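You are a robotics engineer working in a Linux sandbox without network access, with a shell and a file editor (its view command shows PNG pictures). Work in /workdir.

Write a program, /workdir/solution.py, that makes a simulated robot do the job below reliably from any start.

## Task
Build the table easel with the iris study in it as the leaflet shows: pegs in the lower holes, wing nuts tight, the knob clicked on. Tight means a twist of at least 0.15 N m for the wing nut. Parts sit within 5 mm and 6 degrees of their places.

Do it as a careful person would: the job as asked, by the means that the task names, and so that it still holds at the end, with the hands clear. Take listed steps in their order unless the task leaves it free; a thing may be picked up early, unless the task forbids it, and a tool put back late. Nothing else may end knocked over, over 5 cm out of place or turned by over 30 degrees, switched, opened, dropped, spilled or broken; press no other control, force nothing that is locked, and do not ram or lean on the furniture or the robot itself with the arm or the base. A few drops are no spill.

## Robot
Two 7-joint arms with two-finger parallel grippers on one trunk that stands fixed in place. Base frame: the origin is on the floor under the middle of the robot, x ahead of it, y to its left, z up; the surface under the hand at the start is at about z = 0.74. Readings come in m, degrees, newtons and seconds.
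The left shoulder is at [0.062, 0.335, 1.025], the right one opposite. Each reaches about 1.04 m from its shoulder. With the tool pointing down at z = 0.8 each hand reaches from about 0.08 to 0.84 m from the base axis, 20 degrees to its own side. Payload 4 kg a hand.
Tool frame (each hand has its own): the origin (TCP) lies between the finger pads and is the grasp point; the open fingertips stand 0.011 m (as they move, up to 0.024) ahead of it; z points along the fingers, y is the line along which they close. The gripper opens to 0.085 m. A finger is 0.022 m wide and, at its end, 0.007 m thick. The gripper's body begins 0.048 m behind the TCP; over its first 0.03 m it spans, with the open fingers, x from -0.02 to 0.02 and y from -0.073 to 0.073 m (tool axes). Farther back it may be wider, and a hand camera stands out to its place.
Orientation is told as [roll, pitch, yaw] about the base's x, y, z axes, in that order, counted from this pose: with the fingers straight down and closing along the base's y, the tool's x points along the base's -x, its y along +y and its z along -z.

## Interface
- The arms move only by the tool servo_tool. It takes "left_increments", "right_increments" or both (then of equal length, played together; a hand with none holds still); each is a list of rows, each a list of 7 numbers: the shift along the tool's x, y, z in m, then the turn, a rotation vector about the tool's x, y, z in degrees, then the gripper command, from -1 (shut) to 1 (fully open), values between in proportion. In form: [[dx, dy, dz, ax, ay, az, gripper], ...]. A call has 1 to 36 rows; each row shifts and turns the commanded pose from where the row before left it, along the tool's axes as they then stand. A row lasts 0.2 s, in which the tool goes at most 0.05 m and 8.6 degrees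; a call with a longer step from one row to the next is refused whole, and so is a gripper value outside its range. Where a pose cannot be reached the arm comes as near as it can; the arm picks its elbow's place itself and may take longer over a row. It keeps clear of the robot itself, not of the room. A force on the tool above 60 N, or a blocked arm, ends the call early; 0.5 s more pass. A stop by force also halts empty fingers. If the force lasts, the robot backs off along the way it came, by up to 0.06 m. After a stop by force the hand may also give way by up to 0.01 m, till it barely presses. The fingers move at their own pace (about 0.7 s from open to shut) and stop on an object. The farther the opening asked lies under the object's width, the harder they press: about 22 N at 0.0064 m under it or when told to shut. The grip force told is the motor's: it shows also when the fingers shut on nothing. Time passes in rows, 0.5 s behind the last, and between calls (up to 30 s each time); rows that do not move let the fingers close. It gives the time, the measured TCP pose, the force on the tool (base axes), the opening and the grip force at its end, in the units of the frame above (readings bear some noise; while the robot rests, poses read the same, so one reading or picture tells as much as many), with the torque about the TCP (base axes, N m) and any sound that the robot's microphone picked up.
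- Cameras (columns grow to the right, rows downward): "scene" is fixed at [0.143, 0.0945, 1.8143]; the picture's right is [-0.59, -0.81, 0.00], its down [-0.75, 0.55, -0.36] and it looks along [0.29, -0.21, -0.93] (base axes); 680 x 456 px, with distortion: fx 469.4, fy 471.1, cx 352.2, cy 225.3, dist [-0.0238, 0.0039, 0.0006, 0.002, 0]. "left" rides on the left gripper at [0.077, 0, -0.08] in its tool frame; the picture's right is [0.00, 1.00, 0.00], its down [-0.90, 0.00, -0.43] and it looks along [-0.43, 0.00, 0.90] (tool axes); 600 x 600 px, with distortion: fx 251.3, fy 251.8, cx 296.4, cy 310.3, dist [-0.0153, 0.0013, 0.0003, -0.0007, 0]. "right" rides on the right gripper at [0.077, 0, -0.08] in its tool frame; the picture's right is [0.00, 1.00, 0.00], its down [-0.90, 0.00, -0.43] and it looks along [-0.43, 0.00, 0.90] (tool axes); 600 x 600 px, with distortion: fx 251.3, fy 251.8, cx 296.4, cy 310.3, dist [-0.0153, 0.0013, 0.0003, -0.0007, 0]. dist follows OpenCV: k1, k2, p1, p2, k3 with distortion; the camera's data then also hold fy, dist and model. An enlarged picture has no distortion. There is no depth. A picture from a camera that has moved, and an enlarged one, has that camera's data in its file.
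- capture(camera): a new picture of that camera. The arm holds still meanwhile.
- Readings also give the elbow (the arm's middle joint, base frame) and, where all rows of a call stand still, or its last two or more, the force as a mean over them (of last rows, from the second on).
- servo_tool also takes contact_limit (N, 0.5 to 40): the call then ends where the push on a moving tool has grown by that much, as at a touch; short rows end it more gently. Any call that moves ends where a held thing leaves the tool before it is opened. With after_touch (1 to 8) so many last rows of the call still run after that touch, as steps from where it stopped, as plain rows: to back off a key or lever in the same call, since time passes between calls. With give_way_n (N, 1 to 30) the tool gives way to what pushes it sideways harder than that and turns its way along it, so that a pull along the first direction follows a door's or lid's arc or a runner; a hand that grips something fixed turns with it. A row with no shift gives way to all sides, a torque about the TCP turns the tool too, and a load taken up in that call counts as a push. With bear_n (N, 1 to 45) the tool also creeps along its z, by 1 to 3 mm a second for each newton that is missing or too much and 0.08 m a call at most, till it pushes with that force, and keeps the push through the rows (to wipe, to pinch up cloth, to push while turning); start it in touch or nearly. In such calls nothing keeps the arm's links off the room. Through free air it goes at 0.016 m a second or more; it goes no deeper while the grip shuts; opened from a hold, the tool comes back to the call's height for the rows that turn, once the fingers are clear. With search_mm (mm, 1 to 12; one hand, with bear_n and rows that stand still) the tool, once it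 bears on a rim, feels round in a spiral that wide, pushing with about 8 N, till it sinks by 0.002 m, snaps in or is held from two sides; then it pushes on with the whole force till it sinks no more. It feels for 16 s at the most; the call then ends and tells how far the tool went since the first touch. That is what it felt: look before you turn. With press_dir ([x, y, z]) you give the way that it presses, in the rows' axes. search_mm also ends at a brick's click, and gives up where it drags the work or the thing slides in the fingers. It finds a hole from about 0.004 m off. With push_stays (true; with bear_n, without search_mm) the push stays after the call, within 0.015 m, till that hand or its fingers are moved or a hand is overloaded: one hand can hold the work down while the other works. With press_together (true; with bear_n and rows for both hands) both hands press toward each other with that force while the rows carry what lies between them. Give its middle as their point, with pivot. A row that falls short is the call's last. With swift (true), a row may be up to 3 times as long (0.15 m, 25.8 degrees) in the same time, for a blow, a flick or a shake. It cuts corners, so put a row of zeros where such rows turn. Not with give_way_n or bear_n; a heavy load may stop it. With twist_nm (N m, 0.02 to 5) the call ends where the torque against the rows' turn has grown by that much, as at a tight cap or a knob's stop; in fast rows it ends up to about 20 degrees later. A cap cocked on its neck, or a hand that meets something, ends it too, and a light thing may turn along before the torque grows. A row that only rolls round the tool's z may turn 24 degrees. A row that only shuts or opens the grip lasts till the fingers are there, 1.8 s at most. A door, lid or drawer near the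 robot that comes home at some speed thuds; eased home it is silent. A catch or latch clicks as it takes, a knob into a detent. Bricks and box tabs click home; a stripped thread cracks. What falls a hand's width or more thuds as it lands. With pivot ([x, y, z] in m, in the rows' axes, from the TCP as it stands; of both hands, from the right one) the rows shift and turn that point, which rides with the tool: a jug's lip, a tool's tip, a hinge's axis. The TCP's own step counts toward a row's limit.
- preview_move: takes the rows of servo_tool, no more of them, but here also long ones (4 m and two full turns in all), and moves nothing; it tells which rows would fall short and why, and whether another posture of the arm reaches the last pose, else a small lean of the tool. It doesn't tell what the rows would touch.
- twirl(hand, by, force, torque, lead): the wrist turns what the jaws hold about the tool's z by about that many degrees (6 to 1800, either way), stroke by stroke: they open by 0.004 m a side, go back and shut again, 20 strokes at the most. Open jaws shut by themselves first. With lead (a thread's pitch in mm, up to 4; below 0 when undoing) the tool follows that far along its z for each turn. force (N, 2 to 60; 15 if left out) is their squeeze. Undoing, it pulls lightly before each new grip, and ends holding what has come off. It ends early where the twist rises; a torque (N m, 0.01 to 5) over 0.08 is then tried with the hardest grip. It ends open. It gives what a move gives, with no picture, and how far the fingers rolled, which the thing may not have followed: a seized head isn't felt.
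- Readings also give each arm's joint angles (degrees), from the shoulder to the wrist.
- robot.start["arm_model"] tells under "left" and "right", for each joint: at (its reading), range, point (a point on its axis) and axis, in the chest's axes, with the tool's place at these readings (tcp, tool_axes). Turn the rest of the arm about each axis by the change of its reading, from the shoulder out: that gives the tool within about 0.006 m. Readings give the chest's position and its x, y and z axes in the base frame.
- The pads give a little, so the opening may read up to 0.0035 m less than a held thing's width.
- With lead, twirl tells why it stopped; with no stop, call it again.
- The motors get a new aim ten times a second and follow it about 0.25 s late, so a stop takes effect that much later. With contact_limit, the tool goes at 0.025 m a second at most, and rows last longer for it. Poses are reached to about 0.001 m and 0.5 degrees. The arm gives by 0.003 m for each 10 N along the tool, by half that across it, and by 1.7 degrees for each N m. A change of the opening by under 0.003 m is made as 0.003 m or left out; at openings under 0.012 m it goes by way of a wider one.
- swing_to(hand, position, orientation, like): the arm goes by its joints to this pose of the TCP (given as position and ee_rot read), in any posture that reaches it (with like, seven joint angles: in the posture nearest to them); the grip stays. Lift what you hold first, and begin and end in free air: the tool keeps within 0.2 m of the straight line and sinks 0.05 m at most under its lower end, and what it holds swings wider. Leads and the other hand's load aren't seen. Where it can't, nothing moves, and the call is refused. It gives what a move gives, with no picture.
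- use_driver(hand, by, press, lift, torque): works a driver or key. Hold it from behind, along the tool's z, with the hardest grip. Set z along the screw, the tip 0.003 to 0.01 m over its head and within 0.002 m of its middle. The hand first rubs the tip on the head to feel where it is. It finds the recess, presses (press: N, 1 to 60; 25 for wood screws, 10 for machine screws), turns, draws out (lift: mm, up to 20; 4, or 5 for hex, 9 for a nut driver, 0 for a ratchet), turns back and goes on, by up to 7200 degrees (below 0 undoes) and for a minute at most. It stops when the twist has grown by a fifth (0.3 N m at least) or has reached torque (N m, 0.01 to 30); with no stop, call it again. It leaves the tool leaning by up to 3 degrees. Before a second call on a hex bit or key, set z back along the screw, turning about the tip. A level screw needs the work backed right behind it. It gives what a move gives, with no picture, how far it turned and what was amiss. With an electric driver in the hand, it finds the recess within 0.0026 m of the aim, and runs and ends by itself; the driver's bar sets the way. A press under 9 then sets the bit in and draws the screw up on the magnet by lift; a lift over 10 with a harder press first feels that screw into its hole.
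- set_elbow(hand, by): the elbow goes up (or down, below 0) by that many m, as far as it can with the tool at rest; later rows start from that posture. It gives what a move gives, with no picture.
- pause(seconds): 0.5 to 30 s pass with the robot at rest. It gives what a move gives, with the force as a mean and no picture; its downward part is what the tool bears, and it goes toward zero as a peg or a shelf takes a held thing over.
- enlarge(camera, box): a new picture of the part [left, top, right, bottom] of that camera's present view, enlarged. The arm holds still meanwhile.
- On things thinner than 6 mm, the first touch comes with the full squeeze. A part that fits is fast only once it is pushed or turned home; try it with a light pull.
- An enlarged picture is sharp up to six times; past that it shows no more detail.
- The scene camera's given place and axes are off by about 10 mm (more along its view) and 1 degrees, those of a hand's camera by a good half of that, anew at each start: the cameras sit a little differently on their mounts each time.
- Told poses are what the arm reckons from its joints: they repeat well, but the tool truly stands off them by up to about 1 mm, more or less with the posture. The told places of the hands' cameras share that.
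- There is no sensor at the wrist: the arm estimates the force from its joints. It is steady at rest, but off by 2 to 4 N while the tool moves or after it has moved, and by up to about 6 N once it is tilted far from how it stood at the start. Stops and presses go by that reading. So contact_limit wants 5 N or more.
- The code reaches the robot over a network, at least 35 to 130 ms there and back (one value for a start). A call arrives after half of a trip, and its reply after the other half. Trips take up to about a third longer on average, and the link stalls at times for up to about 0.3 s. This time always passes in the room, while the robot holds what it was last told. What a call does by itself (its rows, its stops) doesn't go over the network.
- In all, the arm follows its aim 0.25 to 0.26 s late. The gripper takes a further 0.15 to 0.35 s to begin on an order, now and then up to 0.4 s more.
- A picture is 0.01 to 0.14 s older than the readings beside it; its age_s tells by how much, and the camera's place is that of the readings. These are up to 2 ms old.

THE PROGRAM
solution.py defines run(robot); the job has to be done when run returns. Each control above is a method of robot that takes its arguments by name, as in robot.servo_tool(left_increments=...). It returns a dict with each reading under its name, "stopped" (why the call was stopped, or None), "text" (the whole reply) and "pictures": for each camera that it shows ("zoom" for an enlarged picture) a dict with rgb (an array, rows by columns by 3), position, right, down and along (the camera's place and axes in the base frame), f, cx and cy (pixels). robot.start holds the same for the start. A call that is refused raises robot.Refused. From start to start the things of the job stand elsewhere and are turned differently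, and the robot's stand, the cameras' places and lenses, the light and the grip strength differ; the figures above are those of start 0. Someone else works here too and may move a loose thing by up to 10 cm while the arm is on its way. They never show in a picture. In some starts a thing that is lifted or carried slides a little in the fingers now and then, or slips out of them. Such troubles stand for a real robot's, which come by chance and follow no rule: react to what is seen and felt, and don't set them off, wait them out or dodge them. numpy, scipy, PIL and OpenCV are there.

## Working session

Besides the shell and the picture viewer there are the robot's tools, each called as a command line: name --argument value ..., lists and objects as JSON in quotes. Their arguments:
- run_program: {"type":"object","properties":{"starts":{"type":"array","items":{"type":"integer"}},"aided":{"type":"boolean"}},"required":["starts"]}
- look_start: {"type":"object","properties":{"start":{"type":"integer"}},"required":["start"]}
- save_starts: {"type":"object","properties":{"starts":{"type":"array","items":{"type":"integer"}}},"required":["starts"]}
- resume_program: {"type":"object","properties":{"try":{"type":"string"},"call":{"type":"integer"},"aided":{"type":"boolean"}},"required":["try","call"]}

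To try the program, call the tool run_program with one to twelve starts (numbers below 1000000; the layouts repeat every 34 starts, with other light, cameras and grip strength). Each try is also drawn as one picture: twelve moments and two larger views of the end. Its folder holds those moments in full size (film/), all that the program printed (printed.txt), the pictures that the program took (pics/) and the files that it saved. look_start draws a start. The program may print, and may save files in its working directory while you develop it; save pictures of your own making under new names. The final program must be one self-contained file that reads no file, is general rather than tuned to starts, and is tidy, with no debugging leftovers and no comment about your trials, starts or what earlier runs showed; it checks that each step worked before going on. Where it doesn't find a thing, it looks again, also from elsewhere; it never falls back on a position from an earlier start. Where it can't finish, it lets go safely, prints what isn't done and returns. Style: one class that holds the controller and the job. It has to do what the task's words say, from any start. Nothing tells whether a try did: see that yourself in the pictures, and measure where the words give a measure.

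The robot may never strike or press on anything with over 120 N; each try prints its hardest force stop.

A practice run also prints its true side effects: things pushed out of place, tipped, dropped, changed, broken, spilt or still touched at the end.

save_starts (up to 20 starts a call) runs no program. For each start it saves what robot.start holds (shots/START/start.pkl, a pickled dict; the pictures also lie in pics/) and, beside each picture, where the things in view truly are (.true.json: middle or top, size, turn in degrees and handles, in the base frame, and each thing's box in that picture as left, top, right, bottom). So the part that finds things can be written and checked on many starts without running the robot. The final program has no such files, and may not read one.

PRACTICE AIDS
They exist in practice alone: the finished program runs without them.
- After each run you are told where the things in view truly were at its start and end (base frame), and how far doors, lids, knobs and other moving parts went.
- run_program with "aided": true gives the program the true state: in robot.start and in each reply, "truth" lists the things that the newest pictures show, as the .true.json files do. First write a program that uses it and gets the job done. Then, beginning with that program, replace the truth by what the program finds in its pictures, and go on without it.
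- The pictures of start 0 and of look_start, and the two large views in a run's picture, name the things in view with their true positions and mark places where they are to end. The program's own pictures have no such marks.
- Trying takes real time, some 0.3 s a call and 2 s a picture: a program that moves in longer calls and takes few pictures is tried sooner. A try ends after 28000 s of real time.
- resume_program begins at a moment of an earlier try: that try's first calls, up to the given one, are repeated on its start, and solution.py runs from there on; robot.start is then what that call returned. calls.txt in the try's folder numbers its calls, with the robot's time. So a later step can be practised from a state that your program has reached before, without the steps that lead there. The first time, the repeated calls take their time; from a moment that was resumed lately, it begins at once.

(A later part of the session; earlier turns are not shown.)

```bash
cd /workdir; sed -n 345,670p src/s_handle.py
```

```text
            self.push(hand, moved(self.before_seat(move, (0, 0, 0)), offset + stage * out))
            off = self.off_seat(move)
            if off @ out < max(stage, 0) + move.step.slack:
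                self.measure(move, 0.7, 0.006 * peg)
                if self.off_seat(move) @ out < max(stage, 0) + move.step.slack + 0.001 * (not peg):
                    continue
                off += out * ((self.off_seat(move) - off) @ out)
            back = np.linalg.norm(move.step.leads[0]) - self.off_seat(move) @ out if peg else 0.005
            self.run_through(hand, straight(hand.aim, moved(hand.aim, back * out), 0.005))
            self.measure(move, 0.7, -0.006 * peg)
            return off
        return None

    def first_belief(self, move):
        """For each of the OFFSETS, how likely it is that the seat lies so far off where it was measured."""
        eye = (move.hand.aim @ move.hand.camera)[:3, 3]
        sight = self.across(move.step)[0] @ unit(apply(self.site, move.step.mates[0][1]) - eye)
        doubt = 0.00087 ** 2 * (np.eye(2) + 2 * np.outer(sight, sight))
        return (1 + (OFFSETS @ np.linalg.inv(doubt) * OFFSETS).sum(2)) ** -2.5

    @staticmethod
    def best_offset(belief):
        chance = ndimage.gaussian_filter(ndimage.uniform_filter(belief, 11), 2.5)
        return OFFSETS.reshape(-1, 2)[chance.argmax()]

    @staticmethod
    def would_fit(place):
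        """For each of the OFFSETS of the seat and both directions, whether a part at this place would fit in."""
        return 1 / (1 + np.exp((np.abs(OFFSETS - place) - 0.0005) / 0.0001))

    def slanted(self, move, end, offset, heights):
        """The tool's pose with the ledge's two holes so high over the uprights' tops, and that of one end at an offset."""
        step = move.step
        holes = [apply(self.parts[number].pose @ inverse(LEAFLET[number].seat), point) + height * MM * UP
                 for (number, point), height in zip(step.mates, heights)]
        holes[end] += offset
        along = unit(holes[1] - holes[0])
        side = unit(np.cross(UP, along))
        ledge = frame(np.column_stack([along, side, np.cross(along, side)]), holes[end] - along * step.mates[end][1][0])
        return ledge @ inverse(move.hand.hold)

    def thread(self, move):
        """Brings the ledge over the uprights one end after the other, for they may stand too far apart or too close."""
        hand, step, sides = move.hand, move.step, self.across(move.step)[0]
        beliefs, end = [self.first_belief(move) for _ in step.mates], 0
        hand.escape = [self.before_seat(move, lead) for lead in step.leads]
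        for _ in range(16):
            offset = self.best_offset(beliefs[end])
            ready, goal = (self.slanted(move, end, offset @ sides, heights) for heights in LEDGE_SLANTS[end:end + 2])
            stirs = (0, 1, 0, 1, 0) if end else (5, 2, -1, 5, 2, -1, 3)
            self.run_through(hand, [moved(ready, more * MM * UP) for more in stirs])
            self.push(hand, goal)
            place = offset + sides @ (self.tool(hand) - goal)[:3, 3]
            self.measure(move, 0.7)
            over = self.off_entries(move)[:, 2] > step.mates[0][1][2] - step.seat[2, 3] - 0.002
            if not over.any():
                self.push(hand, self.slanted(move, 0, np.zeros(3), (-18, -18)))
                return
            if over.argmax() == end:
                beliefs[end] *= (1 - 0.8 * self.would_fit(place).prod(2)) * (1 - 0.35 * self.would_fit(offset).prod(2))
                self.run_through(hand, [self.slanted(move, end, offset @ sides, LEDGE_SLANTS[end])] * 2)
            end = over.argmax()
        raise Trouble('the ledge does not go over the uprights')

    def lined_up(self, move, mouth, height):
        """The tool's pose with the mast's end so high over a slot's mouth, and the mast in line with the rail's slot."""
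        rail = self.parts[RAIL].pose
        up = unit(rail[:3, 3] - mouth) if mouth[2] < rail[2, 3] else UP
        side = unit(np.cross(up, rail[:3, 0]))
        mast = frame(np.column_stack([np.cross(side, up), side, up]), mouth + height * up)
        return mast @ move.turn @ inverse(move.hand.hold)

    def sink(self, move):
        """Lowers the mast through the slots of the rail, the ledge and the sole, one after the other."""
        hand, sides = move.hand, self.across(move.step)[0]
        hand.escape = [self.before_seat(move, lead) for lead in move.step.leads]
        for number, depth in ((RAIL, 0.008), (LEDGE, 0.008), (0, 0.021)):
            part, belief = self.parts[number], self.first_belief(move)

            def mouth(offset=(0, 0)):
                return apply(part.pose, (0, 0, part.sort.form.bounds[2, 1])) + offset @ sides

            if number != RAIL:
                self.push(hand, self.lined_up(move, mouth(), 0.008))
            self.measure(move, 0.7)
            for _ in range(10):
                offset = self.best_offset(belief)
                self.run_through(hand, [self.lined_up(move, mouth(offset), height * MM) for height in (8, 8, 5, 3)])
                self.push(hand, self.lined_up(move, mouth(offset), -depth))
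                place = move.part.pose[:3, 3] - mouth()
                self.measure(move, 0.7)
                if move.part.pose[2, 3] < mouth()[2] - depth + 0.004:
                    break
                belief *= (1 - 0.8 * self.would_fit(sides @ place).prod(2)) * (1 - 0.35 * self.would_fit(offset).prod(2))
                self.run_through(hand, [moved(hand.aim, 0.005 * UP)])
                self.measure(move, 0.7)
            else:
                raise Trouble(f'the mast does not go through the {part.name}')

    def insert(self, move):
        """Brings the held part into its seat; where it catches, tries the likeliest place beside."""
        hand, step = move.hand, move.step
        sides, out = self.across(step)
        belief = self.first_belief(move)
        self.measure(move)
        if step.name == 'ledge':
            self.thread(move)
        for attempt in range(5 if step.name == 'peg' else 9):
            offset = self.best_offset(belief)
            aim = moved(self.before_seat(move, (0, 0, 0)), offset @ sides + out * (self.off_seat(move) @ out))
            hand.escape = [self.before_seat(move, lead) for lead in step.leads]
            for stirs in [(5, 5, 2, -1), (5, 5, 2, -1), (3, 3)][bool(attempt):] if step.name != 'ledge' else ():
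                self.run_through(hand, [moved(aim, out * more * MM) for more in stirs])
            caught = self.drive(move, offset @ sides)
            if caught is None:
                return
            for fits, weight in ((self.would_fit(sides @ caught), 0.8), (self.would_fit(offset), 0.35)):
                if step.name != 'foot':
                    belief *= 1 - weight * fits.prod(2)
                elif caught @ out > NOTCH_CATCH:
                    belief *= 1 - weight * fits[..., 0]
                else:
                    belief *= 1 - weight * (1 - fits[..., 0] * (1 - fits[..., 1]))
        raise Trouble(f'the {move.part.name} does not go into its seat')

    def enter(self, part):
        """Counts a part as built in."""
        number = self.number(part)
        self.parts[number], self.parts[self.done] = self.parts[self.done], part
        seat = self.site @ LEAFLET[self.done].seat
        if part.name != 'nut':
            part.pose = min(part.pose @ part.sort.alike, key=lambda pose: apart(pose, seat)[1])
        if part.name not in ('nut', 'peg'):
            part.pose = moved(part.pose, (seat[2, 3] - part.pose[2, 3]) * UP)
        self.done += 1
        if self.done in PEG_CHECKS:
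            for peg in self.parts[PEGS]:
                peg.fast = False

    def strike_off(self, part):
        """Takes the part that was last built in for lost."""
        self.lose(part)
        self.done -= 1

    def seat(self, move):
        hand, part = move.hand, move.part
        self.approach(move)
        (self.sink if part.name == 'mast' else self.insert)(move)
        self.let_go(hand, move.exit)
        self.enter(part)
        view = self.picture(hand, apply(part.pose, corners(part.sort.form.bounds + (-0.03, 0.03))))
        if not self.is_seated([view, *self.side_views(move)]):
            raise Trouble(f'the {part.name} is not seen in its seat')

    def is_seated(self, views):
        """Measures the easel in the views; tells whether nothing speaks against its last part being in its seat."""
        part, step = self.built()[-1], LEAFLET[self.done - 1]
        for least in (0.4, 0.65):
            result = self.adjust(views, self.easel_groups(), 0.003)
            count, share = result.seen[id(part)]
            if share > least if count >= 12 else least < 0.5:
                self.accept(result)
                if np.linalg.norm((part.pose - self.site @ step.seat)[:2, 3]) < 0.005:
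                    return True
            if part.name != 'nut':
                part.pose = self.site @ step.seat
        return False

    # ------------------------------------------------------------ making fast

    def see_from_above(self, hand, part):
        """Measures the easel and a part on its top; returns the part's height in the easel."""
        view = self.picture(hand, apply(part.pose, corners(block(70, 70, (-20, 30)))))
        self.find_easel(view, part.pose[:3, 3])
        for heights, angles in (((0,), (-30, -15, 15, 30)), ((-3, 0, 3), range(0, 180, 15))):
            starts = [shift(z=z * MM) @ turn('z', angle) for z in heights for angle in (angles if part.name == 'nut' else (0,))]
            share = self.refit([view], [part], part.pose, (0.7, 0.7, 1.5, 0, 0, 8), starts, 0.002).share
            if share > 0.45:
                break
        if share < 0.33:
            self.strike_off(part)
            raise Trouble(f'the {part.name} is not seen in its seat')
        return (inverse(self.site) @ part.pose)[2, 3]

    def tighten(self, nut):
        """Turns a wing nut down with the pads as paddles, half a turn a stroke, till the twist is well over what is asked."""
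        def spot():
            return np.array([*nut.pose[:2, 3], self.site[2, 3] + PADDLE_HEIGHT])

        def centred():
            """The pose straight over the nut, with the tool's heading as it is."""
            return shift(*spot()) @ turn('z', heading(-hand.aim[:3, 0])) @ frame(FINGERS_DOWN) @ shift(0, 0, -fingertip(0.01))

        wings = heading(nut.pose[:3, 0])
        stand = self.from_above(spot(), (wings, wings + 180), self.obstacles(nut), CLEAR_OF_WINGS, (-140, 45))
        if stand is None:
            raise Trouble('the nut is out of reach from above')
        hand = stand.hand
        self.bring(hand, moved(stand.pose, 0.025 * UP), stand.joints)
        self.set_jaws(hand, CLEAR_OF_WINGS)
        self.see_from_above(hand, nut)
        hand.escape = [hand.aim]
        self.run_through(hand, [moved(centred(), 0.018 * UP)])
        if self.push(hand, centred()) > 0.003:
            raise Trouble('the fingers met something beside the nut')
        self.set_jaws(hand, PADDLE_OPENING)
        strokes, wary, squeeze, turned = 0, 0, 0.0, max(90 + self.joints(hand)[6] * hand.arm.signs[6], 0)
        for _ in range(120):
            if turned > (230 if wary else 170):
                strokes, turned = strokes + 1, turned - 180
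                nut.pose = (shift(*nut.pose[:2, 3], max(nut.pose[2, 3] - 0.0005, self.site[2, 3] + TIGHT_HEIGHT))
                            @ turn('z', heading(hand.aim[:3, 0]) + 32))
                back = [(0, CLEAR_OF_WINGS)] + [(-22.5, CLEAR_OF_WINGS)] * 8
                if strokes % 4 == 1:
                    self.twist(hand, back)
                    self.see_from_above(hand, nut)
                    self.run_through(hand, [moved(centred(), 0.003 * UP), centred()])
                    back = []
                self.twist(hand, back + [(0, PADDLE_OPENING)])
            if self.reading(hand, 'opening') > 0.028:
                turned += self.twist(hand, [(0, CLEAR_OF_WINGS)] + [(23, CLEAR_OF_WINGS)] * 3 + [(0, PADDLE_OPENING)])[0]
                continue
            if wary:
                angle, stopped = self.twist(hand, [(5, PADDLE_OPENING), (0, PADDLE_OPENING)])
            else:
                rows = int((180 - turned) / 20.5) + 1
                angle, stopped = self.twist(hand, [((180 - turned) / rows, PADDLE_OPENING)] * rows, twist_nm=0.25)
            squeeze, turned = self.reading(hand, 'gripper_force'), turned + angle
            if squeeze > TIGHT_SQUEEZE or strokes > 20:
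                break
            if stopped:
                self.follow(hand, [centred()])
            wary = 4 if stopped or squeeze > 1.6 else max(wary - 1, 0)
        nut.pose = shift(*nut.pose[:2, 3], self.site[2, 3] + TIGHT_HEIGHT) @ turn('z', heading(hand.aim[:3, 0]) + 38)
        self.set_jaws(hand, CLEAR_OF_WINGS)
        self.run_through(hand, straight(hand.aim, moved(hand.aim, 0.03 * UP), 0.01))
        hand.escape = []
        if self.see_from_above(hand, nut) > TIGHT_HEIGHT + 0.002 or squeeze <= TIGHT_SQUEEZE:
            raise Trouble('the nut is not tight yet')
        nut.fast = True

    def peg_pusher(self, number, dip, around):
        """The best hand, opening, posture and way (in the easel's frame) for one fingertip to reach a peg's end."""
        end = apply(LEAFLET[number].seat, (0, -0.0035, 0.02))
        turns = np.array([turn('z', 90 + yaw) @ turn('y', 90 + pitch) @ turn('z', roll) for yaw, pitch, roll
                          in itertools.product(range(-75, 76, 15), range(5, 46, 10), range(0, 360, 30))])
        near = np.concatenate([placed(KINDS[step.name].form.body, step.seat @ shift(z=-0.002 * (step.name == 'ledge')))[0]
                               for step in LEAFLET if step is not LEAFLET[number]])
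        best = Record(cost=np.inf)
        for opening in (0.0, 0.036, 0.06, WIDE_OPEN):
            boxes, tools = hand_boxes(opening), turns.copy()
            pad = corners(boxes[0]) @ tools[:, :3, :3].swapaxes(1, 2)
            foremost = pad[..., 1:2] > pad[..., 1:2].max(1, keepdims=True) - 0.0005
            tools[:, :3, 3] = end - (pad * foremost).sum(1) / foremost.sum(1)
            ways = np.array([shift(*offset) @ tools for offset in np.array([(0, -55, 10), (0, -15, -dip), PEG_PAST]) * MM])
            gap = np.full(len(tools), 0.005)
            for k in (2, 1, 0):
                gap = np.min([gap, clearance(placed(boxes, ways[k]), near, 0.005), lowest(placed(boxes, ways[k])) - 0.005,
                              clearance(placed(boxes, self.site @ ways[k]), around) - 0.005], 0)
                ways, gap = ways[:, gap > 0.001], gap[gap > 0.001]
            for hand in self.hands if len(gap) else ():
                first, last = (postures(hand.arm, self.site @ ways[k]) for k in (0, -1))
                cost = np.max([strain(hand.arm, q) + 99 * ~(np.abs(q - first).max(2) < 45) for q in (first, last)], 0)
                cost += np.abs(np.nan_to_num(first) - self.joints(hand)).max(2) / 200 + (0.006 / gap)[:, None]
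                for i, k in zip(*np.unravel_index(np.argsort(cost, None)[:40], cost.shape)):
                    links = link_boxes(hand.arm, np.nan_to_num([first[i, k], last[i, k]]))[:, 1:]
                    if (cost[i, k] < min(best.cost, 50) and clearance(links, around).min() > 0.02
                            and lowest(links).min() > self.height + 0.02):
                        best = Record(cost=cost[i, k], hand=hand, opening=opening, way=ways[:, i], joints=first[i, k])
        return best if np.isfinite(best.cost) else None

    def push_home(self, peg):
        """Pushes a peg back that has crept out under the ledge; once it is home, the easel gives way."""
        others = np.concatenate([*self.fixtures.values()] + [hull_at(part.sort, part.pose) for part in self.loose()])
        stand = first_of(self.peg_pusher(self.number(peg), dip, others) for dip in PEG_DIPS)
        if stand is None:
            print('A peg is out of reach under the ledge and is left as it was put in.')
            peg.fast = True
            return
        hand, seat = stand.hand, LEAFLET[self.number(peg)].seat
        hand.opening = stand.opening
        self.bring(hand, self.site @ stand.way[0], stand.joints)
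        around = apply(self.site @ shift(*seat[:3, 3]), corners(block(120, 100, 120)))
        self.find_easel(self.picture(hand, around), self.site[:3, 3])
        way = self.site @ stand.way
        hand.escape = [way[1], way[0]]
        self.run_through(hand, straight(hand.aim, way[0], 0.01) + straight(way[0], way[1], 0.01))
        self.go(hand, way[2], 0.003, contact_limit=2 * TOUCH)
        pushed = self.tool(hand)
        self.run_through(hand, straight(hand.aim, way[1], 0.005) + straight(way[1], way[0], 0.02))
        hand.escape = []
        self.find_easel(self.picture(hand, around), apply(self.site, (-0.6 * seat[0, 3], 0, 0)))
        short = (stand.way[2] - inverse(self.site) @ pushed)[1, 3] - PEG_PAST[1] * MM
        if short > 0.002:
            for each in self.parts[PEGS]:
                each.fast = False
            raise Trouble('the peg is not home')
        peg.fast = True

    def click_on(self, knob):
        """Presses the knob down with the shut fingertips till it clicks."""
        def spot():
            return apply(knob.pose, (0, 0, knob.sort.form.bounds[2, 1]))

        stand = self.from_above(spot(), range(0, 360, 15), self.obstacles(knob), 0.0)
        if stand is None:
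            raise Trouble('the knob is out of reach from above')
        hand, planned = stand.hand, spot()
        self.bring(hand, moved(stand.pose, 0.025 * UP), stand.joints)
        self.see_from_above(hand, knob)
        self.set_jaws(hand, 0.0)
        pose, hand.escape = moved(stand.pose, spot() - planned), [hand.aim]
        self.run_through(hand, [moved(pose, height * UP) for height in (0.02, 0.012, 0.005)])
        self.push(hand, moved(pose, -0.002 * UP))
        for _ in range(14):
            if self.clicked or self.reading(hand, 'force')[2] > 32:
                break
            self.run_through(hand, [moved(hand.aim, -0.0015 * UP)] * 3)
        pressed = self.reading(hand, 'force')[2] > 32
        self.run_through(hand, straight(hand.aim, hand.escape[0], 0.01))
        hand.escape = []
        self.set_jaws(hand, CLEAR_OF_WINGS)
        self.see_from_above(hand, knob)
        if not self.clicked and not pressed:
            raise Trouble('the knob has not clicked')
        knob.fast = True
```

```bash
cd /workdir; cat src/t_job.py; sed -n 232,265p src/r_survey.py; cat dev/proptest.py | head -70; cat dev/load.py
```

```text
    # ------------------------------------------------------------ the job

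    def advance(self):
        """Does the next thing that brings the easel on."""
        part = next((part for part in self.built()[::-1] if not part.fast), None)
        if part:
            self.unsure = part
            {'nut': self.tighten, 'knob': self.click_on, 'peg': self.push_home}[part.name](part)
            self.unsure = None
            return
        name = LEAFLET[self.done].name
        if any(part.last is not None for part in self.missing()) or all(part.name != name for part in self.loose()):
            self.search()
        if all(part.name != name for part in self.loose()):
            self.spent[self.done] += PATIENCE // 4
            self.unsure = self.done and next(part for part in self.missing() if part.name == name)
            for part in self.loose():
                self.lose(part)
            raise Trouble(f'the {name} is not to be found')
        if self.site is None:
            self.choose_site()
            return
        move = self.plan()
        if move.tool is None:
            self.shove(move)
            return
        (self.hand_over if move.giving else self.pick)(move)
        if move.step and self.done:
            self.clicked, self.unsure = False, move.part
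            self.seat(move)
            self.unsure = None
        else:
            self.lay(move.hand, move.goal, move.tool, move.place, move.lean)
            if move.step:
                self.enter(move.part)
                self.site = move.part.pose
        move.part.shunned = []

    def back_off(self):
        """Draws the hands out of where they are, and lays what they hold back where it came from."""
        for hand in sorted(self.hands, key=lambda hand: hand.load is not None):
            way, hand.escape = hand.escape, []
            if way and hand.load is None and self.reading(hand, 'gripper_force') > 1:
                self.set_jaws(hand, self.reading(hand, 'opening') + FINGER_ROOM)
            if not all(self.push(hand, pose) < 0.012 for pose in way) and hand.load is not None:
                part = hand.load
                self.let_go(hand, -LIFT * hand.aim[:3, 2])
                self.lose(part)
            if hand.load is not None:
                self.lay(hand, hand.origin.pose, hand.origin.grasp, hand.origin.joints)

    def set_down(self, hand):
        """Lowers what a hand still holds till it touches, and lets go of it there."""
        if hand.load is not None:
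            self.push(hand, moved(hand.aim, (self.height - hand.aim[2, 3]) * UP))
            self.let_go(hand, LIFT * UP)

    def relocate(self, views):
        """Finds the easel in the views, wherever near its site it has been shoved; tells how well it shows."""
        spots = plane_grid(self.site[:3, 3], 0.12, 0.003).reshape(-1, 3)
        yaws, starts = heading(self.site[:3, 0]) + np.arange(-36, 37, 1.5), []
        for view, (part, step) in itertools.product(views, zip(self.built()[:3], LEAFLET)):
            stuff = foreground(view, part.sort.tone, (), self.height)
            places = best_places(view, stuff, outline_of(part.sort, step.seat), spots, yaws, 2)
            starts += [inverse(self.site) @ place for place, _ in places]
        self.level()
        return self.refit(views, self.built(), self.site, (4, 4, 1, 0, 0, 3), starts, 0.006).share

    def review(self):
        """Looks at the easel from two sides, to tell whether its last part has left it or the next has fallen in."""
        height = max(self.centre(part)[2] for part in self.built())
        views = self.look_around(self.hands, np.array([*self.site[:2, 3], (height + self.height) / 2]), 0.3, [(20, 40)] * 2)
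        last, doubted, self.unsure = self.built()[-1], self.unsure, None
        for peg in self.parts[PEGS] if self.done > RAIL else ():
            peg.fast = False
        if not views:
            return
        checked = last.fast and (last is doubted or not last.sort.small and self.number(doubted) >= self.done)
        if self.relocate(views) < 0.5 and self.done == 1:
            self.strike_off(last)
            self.site = None
            return
        if self.done > 1 and checked and not self.is_seated(views):
            self.strike_off(last)
            doubted = last
        if self.done < len(LEAFLET) and doubted.pose is None and doubted.name == LEAFLET[self.done].name:
            self.look_in_seat(doubted, views)

    def look_in_seat(self, part, views):
        """Looks for a missing part in its seat, where it counts as built in, and then askew near it."""
        step, nut = LEAFLET[self.done], part.name == 'nut'
        part.pose = seat = self.target(step) @ step.seat
        result = self.refit(views, [part], seat, PLAY[step.name], [turn('z', a) for a in range(15, 180, 15) if nut], 0.003)
        if (result.count > 20 and result.share > (0.3 if nut and part.last is None else 0.65)
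                and np.linalg.norm((part.pose - seat)[:2, 3]) < 0.005):
            part.last = None
            self.enter(part)
        elif part.sort.small:
            part.pose = None
        else:
            part.pose = seat
            self.find_propped(part, views)

    def is_finished(self):
        return self.done == len(LEAFLET) and all(part.fast for part in self.parts)

    def build(self):
        """Builds the easel; after a trouble it backs off, looks again and goes on, as long as its patience lasts."""
        tasks = [self.survey]
        while (tasks or not self.is_finished()) and max(self.spent) < PATIENCE:
            task = tasks.pop(0) if tasks else self.advance
            self.spent[self.done] += 1
            try:
                task()
            except Exception as trouble:
                print(f'With {self.done} parts in place: {trouble}.')
                tasks = [self.back_off] + [self.survey] * ('unseen' in self.fixtures) + [self.review] * bool(self.unsure)

    def finish(self):
        """Lets go of everything, clears the hands away and tells what is not done."""
        for hand, task in itertools.product(self.hands, (lambda _: self.back_off(), self.set_down, self.park)):
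            try:
                task(hand)
            except Exception as trouble:
                print(f'While clearing away: {trouble}.')
        undone = [part.name for number, part in enumerate(self.parts) if number >= self.done or not part.fast]
        print('Not done: ' + ', '.join(undone) + '.' if undone else 'The easel is built.')


def run(robot):
    builder = EaselBuilder(robot)
    builder.build()
    builder.finish()
        poses += [covering(sort.form, views, stuffs, self.height, self.random) for _ in range(3)]
        guesses = [self.climb(part, pose, views, tries) for pose, tries in zip(poses, (120, 20, 20, 20)) if pose is not None]
        if guesses:
            pose = max(guesses, key=lambda guess: guess.score).pose
            propped, flat = (self.climb(part, each, views) for each in (pose, laid_flat(sort, pose, self.height)))
            best = flat if flat.share > propped.share - 0.05 else propped
            if best.score > 20 and best.share > (0.62 if best.mark > 0.62 else 0.75):
                part.pose, part.last = best.pose, None

    def search(self):
        """Looks for the missing parts, in whatever way they may lie."""
        near = next((part.last for part in self.missing() if part.last is not None), self.middle)
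        views = []
        for view in self.outlooks(np.array([*near[:2], self.height])) if self.missing() else ():
            views = [view, *views[:3]]
            fallen = [part for part in self.missing() if not part.sort.small and 'unseen' not in self.fixtures]
            self.detect(view, views, 0.72 if len(views) < 4 else 0.66, any_way=True)
            for part in fallen:
                if (view.hand and len(views) == 4 if part.pose is None
                        else part.name != 'study' and self.rated(part.name, part.pose, views, without=part).share < 0.8):
                    self.find_propped(part, views)
            if not self.missing():
                break
        for part in self.missing():
            part.last, self.mirages = None, []
        self.ghosts = []

    def verify(self, view, parts, least):
        """Makes sure that a view shows the loose parts that it should, and measures those seen from close by."""
        for part in parts:
            guess = self.rated(part.name, part.pose, [view], without=part)
            if guess.sighted and guess.mark < least:
                self.lose(part)
            elif view.hand and (guess.mark > 0.65 or not guess.sighted and guess.share > 0.7):
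import os
exec(open('/workdir/dev/load.py').read())
from PIL import Image
def view_of(b,f):
    d=json.load(open(f[:-4]+'.json')); d['rgb']=np.array(Image.open(f).convert('RGB'))
    v=make_view(d,'x')
    if np.linalg.norm(v.told[:3,3]-b.scene.told[:3,3])<.01: v.hand=None; v.pose=v.told@b.scene_mount; return v
    return v
def hand_view(b,f,hand):
    v=view_of(b,f); v.hand=hand; v.pose=v.told@hand.mount; v.tool=v.told@inverse(hand.camera); v.blockers=[(hand_boxes(.085)[:9],v.tool,0.)]; return v
def views_of(b,run,c0,c1):
    import re
    calls=[l.split() for l in open(f'/workdir/runs/{run}/calls.txt') if l[0].isdigit()]
    shots=[c for c in calls if c[3] in('enlarge','capture')]
    pics=sorted((f for f in glob.glob(f'/workdir/runs/{run}/pics/*.png') if not f.split('/')[-1].startswith('000_')),key=lambda f:int(re.search(r'pics/(\d+)',f)[1]))
    out=[]
    for c,p in zip(shots,pics):
        if c0<=int(c[0])<=c1:
            t=' '.join(c)
            out.append((int(c[0]),p,t))
    return out
def auto_view(b,f):
    v=view_of(b,f)
    if hasattr(v,'hand'): return v
    best=None
    for h in b.hands:
        v=hand_view(b,f,h); tot=0
        for p in b.loose():
            if not p.sort.small:
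                s=edge_samples(v,p.sort.form,p.pose)
                if len(s.uv)>5: off,st=edge_matches(v,s,2); tot+=((np.abs(off)<1.5)&(st>0)).any(1).sum()
        if best is None or tot>best[0]: best=tot,v
    return best[1]
CASES=[('047_start24','drop131',97,104,'trough',(.47,.09,.76)),('047_start30','drop66',31,42,'ledge',(.89,-.19,.76)),('047_start31','drop182',148,157,'foot',(.57,.23,.76)),('047_start32','drop222',189,198,'foot',(.46,-.05,.76)),('048_start64','state29',30,42,'foot',(.63,.19,.76)),('047_start32','drop339',305,315,'upright',(.49,0,.76)),('047_start32','drop606',573,584,'upright',(.48,-.3,.76)),('048_start71','state1057',992,997,'study',(.5,-.1,.9))]
if __name__=='__main__':
  for k in map(int,sys.argv[1].split(',')):
    run,st,c0,c1,name,near=CASES[k]
    b=EaselBuilder(FakeRobot(int(run.split('start')[1])%34)); load_state(b,f'/workdir/runs/{run}/{st}.pkl')
    shots=views_of(b,run,c0,c1); print([(c,p[-14:]) for c,p,t in shots])
    views=[auto_view(b,p) for c,p,t in shots][:4]
    if k==5:
        f=next(p for p in b.missing() if p.name=='foot'); f.pose=shift(.444,-.0103,.755)@turn('z',float(os.environ.get('Y',-63)))@turn('y',-90)@shift(*-f.sort.form.middle)
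    part=min((p for p in b.parts[b.done:] if p.name==name),key=lambda p:.05 if p.pose is None else np.linalg.norm(b.centre(p)-near))
    part.pose=None; views=views[::-1]
    t=time.time(); b.find_propped(part,views); print('time',time.time()-t)
    if part.pose is None: print('NONE'); continue
    g=b.rated(name,part.pose,views,without=part); best=part.pose
    print('  ',b.centre(g),g.pose[2,:3],round(g.mark,2),round(g.share,2),round(g.score),is_propped(g.sort,g.pose))
    ims=[]
    for v in views:
        im=draw_fit(v,[(part.sort.form,best,[])]); u=project(v,apply(best,part.sort.form.middle)).astype(int); r=int(.13*v.f/np.linalg.norm(best[:3,3]-v.pose[:3,3]))
        ims.append(cv2.warpAffine(im,np.array([[170/r,0,170-u[0]*170/r],[0,170/r,170-u[1]*170/r]]),(340,340)))
    cv2.imwrite(f'/tmp/prop{k}.png',np.hstack(ims+[np.zeros_like(ims[0])]*(4-len(ims))))
import sys,pickle,time,glob,json
sys.path.insert(0,'/workdir/dev')
_src=''.join(open(f).read() for f in sorted(glob.glob('/workdir/src/[a-z]_*.py')))
open('/tmp/all.py','w').write(_src)
exec(compile(_src,'/tmp/all.py','exec'))
exec(open('/workdir/dev/aid.py').read())
np.set_printoptions(precision=4,suppress=True,linewidth=160)
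```

```bash
cd /workdir; cat dev/log.py | head -150; ls runs | tr '\n' ' '; ls runs/050_start80 | grep -v "^f0\|^f1\|state" | head; cat dev/picmap.py
```

```text
import traceback,sys
np.set_printoptions(suppress=True,linewidth=220)
_fit=fit
LAST=[None]; T0=time.time()
def fit(arrange,spread,reaches,others,start=None):
    r=_fit(arrange,spread,reaches,others,start); r.sights=[(v,cam,f,T,others(k,v)) for k,v,cam,f,T in arrange(r.numbers)]; LAST[0]=r; return r
_Base=EaselBuilder
WALL=4500
STOP_AT=99
class Quit(BaseException): pass
class EaselBuilder(_Base):
    calls=0; truth=(); resumed=False; quit=False
    def __init__(s,robot):
        if 'arm_model' in robot.start and len(robot.start.get('pictures',{}))==3 and robot.start['time']<.1: super().__init__(robot)
        else:
            load_state(s,open('/workdir/dev/resume.txt').read().strip()); s.robot=robot; s.resumed=True
            if 'left_position' in robot.start: s.reply=robot.start
    def survey(s):
        if s.resumed: s.resumed=False; return
        try: s.tb(super().survey)
        finally:
            s.log('survey done; missing',[p.name for p in s.missing()],'mounts',*[np.r_[h.mount[:3,3]*1e3,np.degrees(rotation_vector(h.mount[:3,:3]))] for h in s.hands])
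    def log(s,*a):
        print(f"[{s.reply['time']:.0f} #{s.calls}]",*[np.round(x,2) if isinstance(x,(np.ndarray,float)) else x for x in a])
    def call(s,control,**a):
        if time.time()-T0>WALL and not s.quit:
            s.quit=True; s.log('WALL LIMIT'); raise Quit()
        s.calls+=1; r=super().call(control,**a)
        if 'truth' in r: s.truth=r['truth']; s.watch()
        extra=[l for l in r['text'].split('\n') if not l.startswith(('left_','right_','chest','time','left joints','right joints'))]
        if control not in('enlarge','capture') and (r['stopped'] or 'heard' in r['text'] or 'short' in r['text']):
            h=s.hands['right_increments' in a or a.get('hand')=='right']
            s.log('    call',control,[f.name for f in traceback.extract_stack()[-6:-1] if f.name not in('call','follow','go')][-3:],'F',s.reading(h,'force'),str(r['stopped'])[:70],re.findall('heard:[^\n]*',r['text']),[l[:200] for l in extra if 'short' in l])
        return r
    def watch(s):
        if s.site is None or s.done<6: return
        s.pegs=getattr(s,'pegs',{})
        for k in s.truth:
            if k['name'] in('ledge peg','picture ledge'):
                c=apply(inverse(s.site),k['centre'])*1e3; key=k['name'],k['name']=='ledge peg' and c[0]>0
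                v=np.r_[c,(k['yaw']-heading(s.site[:3,0])+90)%180-90,k['tilt']]
                if 55<c[2]<90 and abs(c[1])<30 and (key not in s.pegs or abs(v[2]-s.pegs[key][2])>.9 or abs(v[3:]-s.pegs[key][3:]).max()>2.5):
                    s.pegs[key]=v; s.log('    TRUE',k['name'],v.round(1))
    def draw(s,r,tag):
        views={id(v):v for v,*_ in r.sights}
        for i,v in enumerate(views.values()):
            old=v.pose; v.pose=next(c for vv,c,*_ in r.sights if vv is v)
            cv2.imwrite(f'f{s.calls:04d}_{tag}{i or ""}.jpg',draw_fit(v,[(f,T,o) for vv,_,f,T,o in r.sights if vv is v],label=f'{tag} t={s.reply["time"]:.0f} n={r.count} {r.share:.2f}'),[cv2.IMWRITE_JPEG_QUALITY,88]); v.pose=old
    def terr(s,p):
        c=s.centre(p); T=[(np.array(k['centre'])-c) for k in s.truth if TRUE_NAMES.get(k['name'])==p.name]
        return min(T,key=np.linalg.norm)*1e3 if T else ''
    def advance(s):
        dump_state(s,f'state{s.calls}.pkl'); t=time.process_time()
        if s.done>=STOP_AT: raise Quit()
        try: super().advance()
        except Trouble: raise
        except Exception: s.bug()
    def choose_site(s):
        t=time.process_time(); super().choose_site(); s.log('site',s.site[:2,3],heading(s.site[:3,0]),'done',s.done,'cpu',time.process_time()-t)
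    def plan(s):
        t=time.process_time(); m=super().plan()
        if m.tool is None: s.log('PLAN shove',m.part.name,m.hand.name,float(m.cost),tdesc(m.way[1]),tdesc(m.way[2])); return m
        s.log('PLAN',s.done,m.part.name,m.hand.name,'seat' if m.step else 'stage',float(m.cost),'w',round(m.width*1e3),tdesc(m.part.pose@m.tool),'|',tdesc(m.goal@m.tool),'cpu',time.process_time()-t); return m
    def rated(s,name,pose,views,sag=0.,without=None):
        g=super().rated(name,pose,views,sag,without); who=sys._getframe(1).f_code.co_name
        if sys._getframe(3).f_code.co_name=='look_over' or sys._getframe(2).f_code.co_name=='look_over' and who!='verify':
            g.fit=LAST[0]; g.was=pose; s.gs.append(g)
        elif who=='verify':
            s.vs.append(f"{name} {g.mark:.2f}" if g.sighted else f"({name} {g.share:.2f})")
        return g
    def likeliest(s,p,views,sag=0.):
        s.gs=[]; g=super().likeliest(p,views,sag)
        if s.gs: s.log('  look',p.name,'mark',g.mark,g.sighted,'share',float(g.share),'scores',[round(x.score) for x in s.gs],'up',g.pose[2,:3],'moved',(g.pose-g.was)[:2,3]*1e3,apart(g.pose,g.was)[1],'true',s.terr(g)); s.draw(g.fit,'look_'+p.name)
        return g
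    def verify(s,view,parts,least):
        s.vs=[]; super().verify(view,parts,least)
        if parts: s.log('  verify',view.camera,', '.join(s.vs))
    def detect(s,view,views,least,any_way=False,sag=0.):
        before=s.missing(); t=time.process_time(); super().detect(view,views,least,any_way,sag)
        new=[p for p in before if p.pose is not None]
        if before and (new or any_way): s.log('  detect',view.camera,least,[(p.name,np.round(s.centre(p),3).tolist()) for p in new],'cpu',time.process_time()-t)
    def lose(s,p):
        if sys._getframe(1).f_code.co_name!='survey': s.log('  LOSE',p.name,sys._getframe(1).f_code.co_name)
        super().lose(p)
    def calibrate(s,views,rough):
        r=super().calibrate(views,rough); s.log('calibrate',LAST[0].count,float(LAST[0].share),float(r)); return r
    def check_hold(s,h,*a):
        old=h.hold; v=super().check_hold(h,*a); d=old@inverse(h.hold); d=h.hold@inverse(old)
        s.log('  hold',bool(v),s.rr.count,float(s.rr.share),'slid',(apply(h.hold,h.load.sort.form.middle)-apply(old,h.load.sort.form.middle))*1e3,np.degrees(rotation_vector(d[:3,:3])),'true',s.terr(h.load)); s.draw(s.rr,'hold_'+h.load.name); return v
    def refit(s,views,parts,*a):
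        s.rr=super().refit(views,parts,*a)
        if sys._getframe(1).f_code.co_name not in('fit_hold','see_from_above'): s.log('  easel',s.rr.count,float(s.rr.share),s.rr.numbers*1e3); s.draw(s.rr,'easel')
        return s.rr
    def measure(s,m,*a):
        r=super().measure(m,*a); off=inverse(s.target(m.step)@m.step.seat@m.turn)@m.part.pose; R=(m.step.seat@m.turn)[:3,:3]
        s.log('  meas',sys._getframe(1).f_code.co_name,'off',R@off[:3,3]*1e3,R@np.degrees(rotation_vector(off[:3,:3])),'part',np.array(r.seen[id(m.part)]),'mates',*[np.array(r.seen[id(s.parts[n])]) for n,_ in m.step.mates],'F',s.reading(m.hand,'force')); s.draw(r,'meas_'+m.part.name); return r
    def peek(s,m):
        s.log('  insight',np.linalg.eigvalsh(s.insight(m,m.hand.aim)).ravel()); super().peek(m)
    def post_watch(s,m):
        w=super().post_watch(m); s.log('  WATCH',w and tdesc(w.aim)); return w
    def lined_up(s,m,mouth,height):
        if height<0: s.log('  sink',apply(inverse(s.site),mouth)*1e3,'end',apply(inverse(s.site),m.part.pose[:3,3])*1e3)
        return super().lined_up(m,mouth,height)
    def fit_hold(s,h,view):
        who=sys._getframe(1).f_code.co_name; old=h.hold; ok=super().fit_hold(h,view)
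        if who=='measure' and (len(view)==1 or apart(old,h.hold)[1]>.4):
            d=h.hold@inverse(old); s.log('  REHOLD',ok,s.rr.count,float(s.rr.share),(apply(h.hold,h.load.sort.form.middle)-apply(old,h.load.sort.form.middle))*1e3,np.degrees(rotation_vector(d[:3,:3]))); len(view)>1 or s.draw(s.rr,'rehold_'+h.load.name)
        return ok
    def slanted(s,m,end,offset,heights):
        if heights is not LEDGE_SLANTS[end]: s.log('  slant',end,s.across(m.step)[0]@offset*1e3,heights,'holes now',*[s.site[:3,:3].T@o*1e3-(0,0,113) for o in s.off_entries(m)],'tops',*[apply(inverse(s.site)@s.parts[n].pose,(0,0,.178))[:2]*1e3 for n in(3,4)])
        return super().slanted(m,end,offset,heights)
    def push(s,h,pose):
        left=super().push(h,pose)
        if left>.0015: s.log('  push',sys._getframe(1).f_code.co_name,'left',left*1e3,'F',s.reading(h,'force'))
        return left
    def is_seated(s,views):
        ok=super().is_seated(views); p=s.built()[-1]; st=LEAFLET[s.done-1]; d=inverse(s.site@st.seat)@p.pose
        s.log('  seated',ok,p.name,np.array(LAST[0].seen[id(p)]),st.seat[:3,:3]@d[:3,3]*1e3,np.degrees(rotation_vector(d[:3,:3])),'true',s.terr(p)); s.draw(LAST[0],'seated_'+p.name); return ok
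    def see_from_above(s,h,p):
        try: z=super().see_from_above(h,p); s.log('  above',p.name,np.array(s.rr.seen[id(p)]),z*1e3,s.rr.numbers[:4]*1e3,'true',s.terr(p)); return z
        finally: s.draw(s.rr,'above_'+p.name)
    def twist(s,h,rows,**o):
        st=super().twist(h,rows,**o)
        s.log('    twist',round(st[0]),'q7',float(s.joints(h)[6]),'sq',float(s.reading(h,'gripper_force')),'open',float(s.reading(h,'opening'))*1e3,'T',s.reading(h,'wrist_torque')); return st
    def follow(s,h,poses,**o):
        st=super().follow(h,poses,**o); d,a=apart(s.tool(h),poses[-1])
        if not st and (d>.003 or a>2): s.log('    OFF',[f.name for f in traceback.extract_stack()[-5:-1]],d*1e3,a,'F',s.reading(h,'force'),s.joints(h),s.reply['text'].split('\n')[0][:200])
        return st
    def swing(s,h,pose,joints,splits=3):
        a=s.joints(h); n=s.calls
        try: super().swing(h,pose,joints,splits)
        finally:
            if s.calls==n+1: s.log('    swing',splits,h.name,np.round(a),'->',np.round(joints),'off',np.round(s.joints(h)-joints),'load' if h.load else '')
    def tb(s,f,*a):
        try: return f(*a)
        except Trouble: raise
        except Exception: s.bug()
    def review(s): s.log('REVIEW'); s.tb(super().review)
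    def back_off(s): s.tb(super().back_off)
    def finish(s):
        dump_state(s,f'state{s.calls}.pkl'); super().finish(); s.log('END cpu',time.process_time(),'wall',time.time()-T0,'MB',__import__('resource').getrusage(0).ru_maxrss//1024)
    def build(s):
        try: super().build()
        except Quit: pass
    def peg_pusher(s,peg,dip,ar):
        t=time.process_time(); st=super().peg_pusher(peg,dip,ar)
        if s.done<6: return st
        s.log('PUSHER',dip,None if st is None else (st.hand.name,st.opening,round(float(st.cost),1),tdesc(s.site@st.way[2])),'cpu',time.process_time()-t); s.pegs={}; return st
    def push_home(s,peg):
002_start1 004_start1 005_start0 006_start0 007_start0 008_start0 009_start17 009_start18 009_start2 009_start33 010_start0 011_start0 012_start0 013_start0 014_start0 015_start0 016_start0 017_start0 018_start0 019_start0 020_start0 021_start0 022_start0 023_start0 024_start0 025_start0 026_start0 027_start0 028_start0 029_start0 030_start0 031_start0 032_start0 033_start0 034_start0 035_start0 036_start0 037_start0 038_start0 039_start0 039_start1 039_start13 039_start16 039_start17 039_start3 039_start33 039_start6 040_start0 040_start1 041_start11 041_start3 041_start6 041_start8 042_start11 042_start3 042_start4 042_start8 043_start37 043_start38 043_start42 043_start45 044_start11 044_start3 044_start4 044_start8 045_start10 045_start12 045_start14 045_start15 045_start19 045_start5 045_start7 045_start9 046_start20 046_start21 046_start22 046_start23 046_start24 046_start25 046_start26 046_start27 046_start28 046_start29 047_start24 047_start30 047_start31 047_start32 048_start64 048_start65 048_start66 048_start67 048_start68 048_start69 048_start70 048_start71 048_start72 048_start73 048_start74 048_start75 049_start1 049_start13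 049_start17 049_start21 049_start5 049_start9 050_start76 050_start77 050_start78 050_start79 050_start80 050_start81 050_start82 050_start83 050_start84 050_start85 050_start86 050_start87 051_start79 052_start79 053_start79 calls.txt
film
film.png
pics
printed.txt
solution.py
import sys,glob,re
run=sys.argv[1]; lo,hi=int(sys.argv[2]),int(sys.argv[3])
calls=[l.split() for l in open(f'/workdir/runs/{run}/calls.txt') if l[0].isdigit()]
shots=[c for c in calls if c[3] in('enlarge','capture')]
pics=sorted((f for f in glob.glob(f'/workdir/runs/{run}/pics/*.png') if not f.split('/')[-1].startswith('000_')),key=lambda f:int(re.search(r'pics/(\d+)',f)[1]))
print(len(shots),len(pics),file=sys.stderr)
for c,p in zip(shots,pics):
    if lo<=int(c[0])<=hi: print(p,end=' '); print(c,p[-14:],file=sys.stderr)
```

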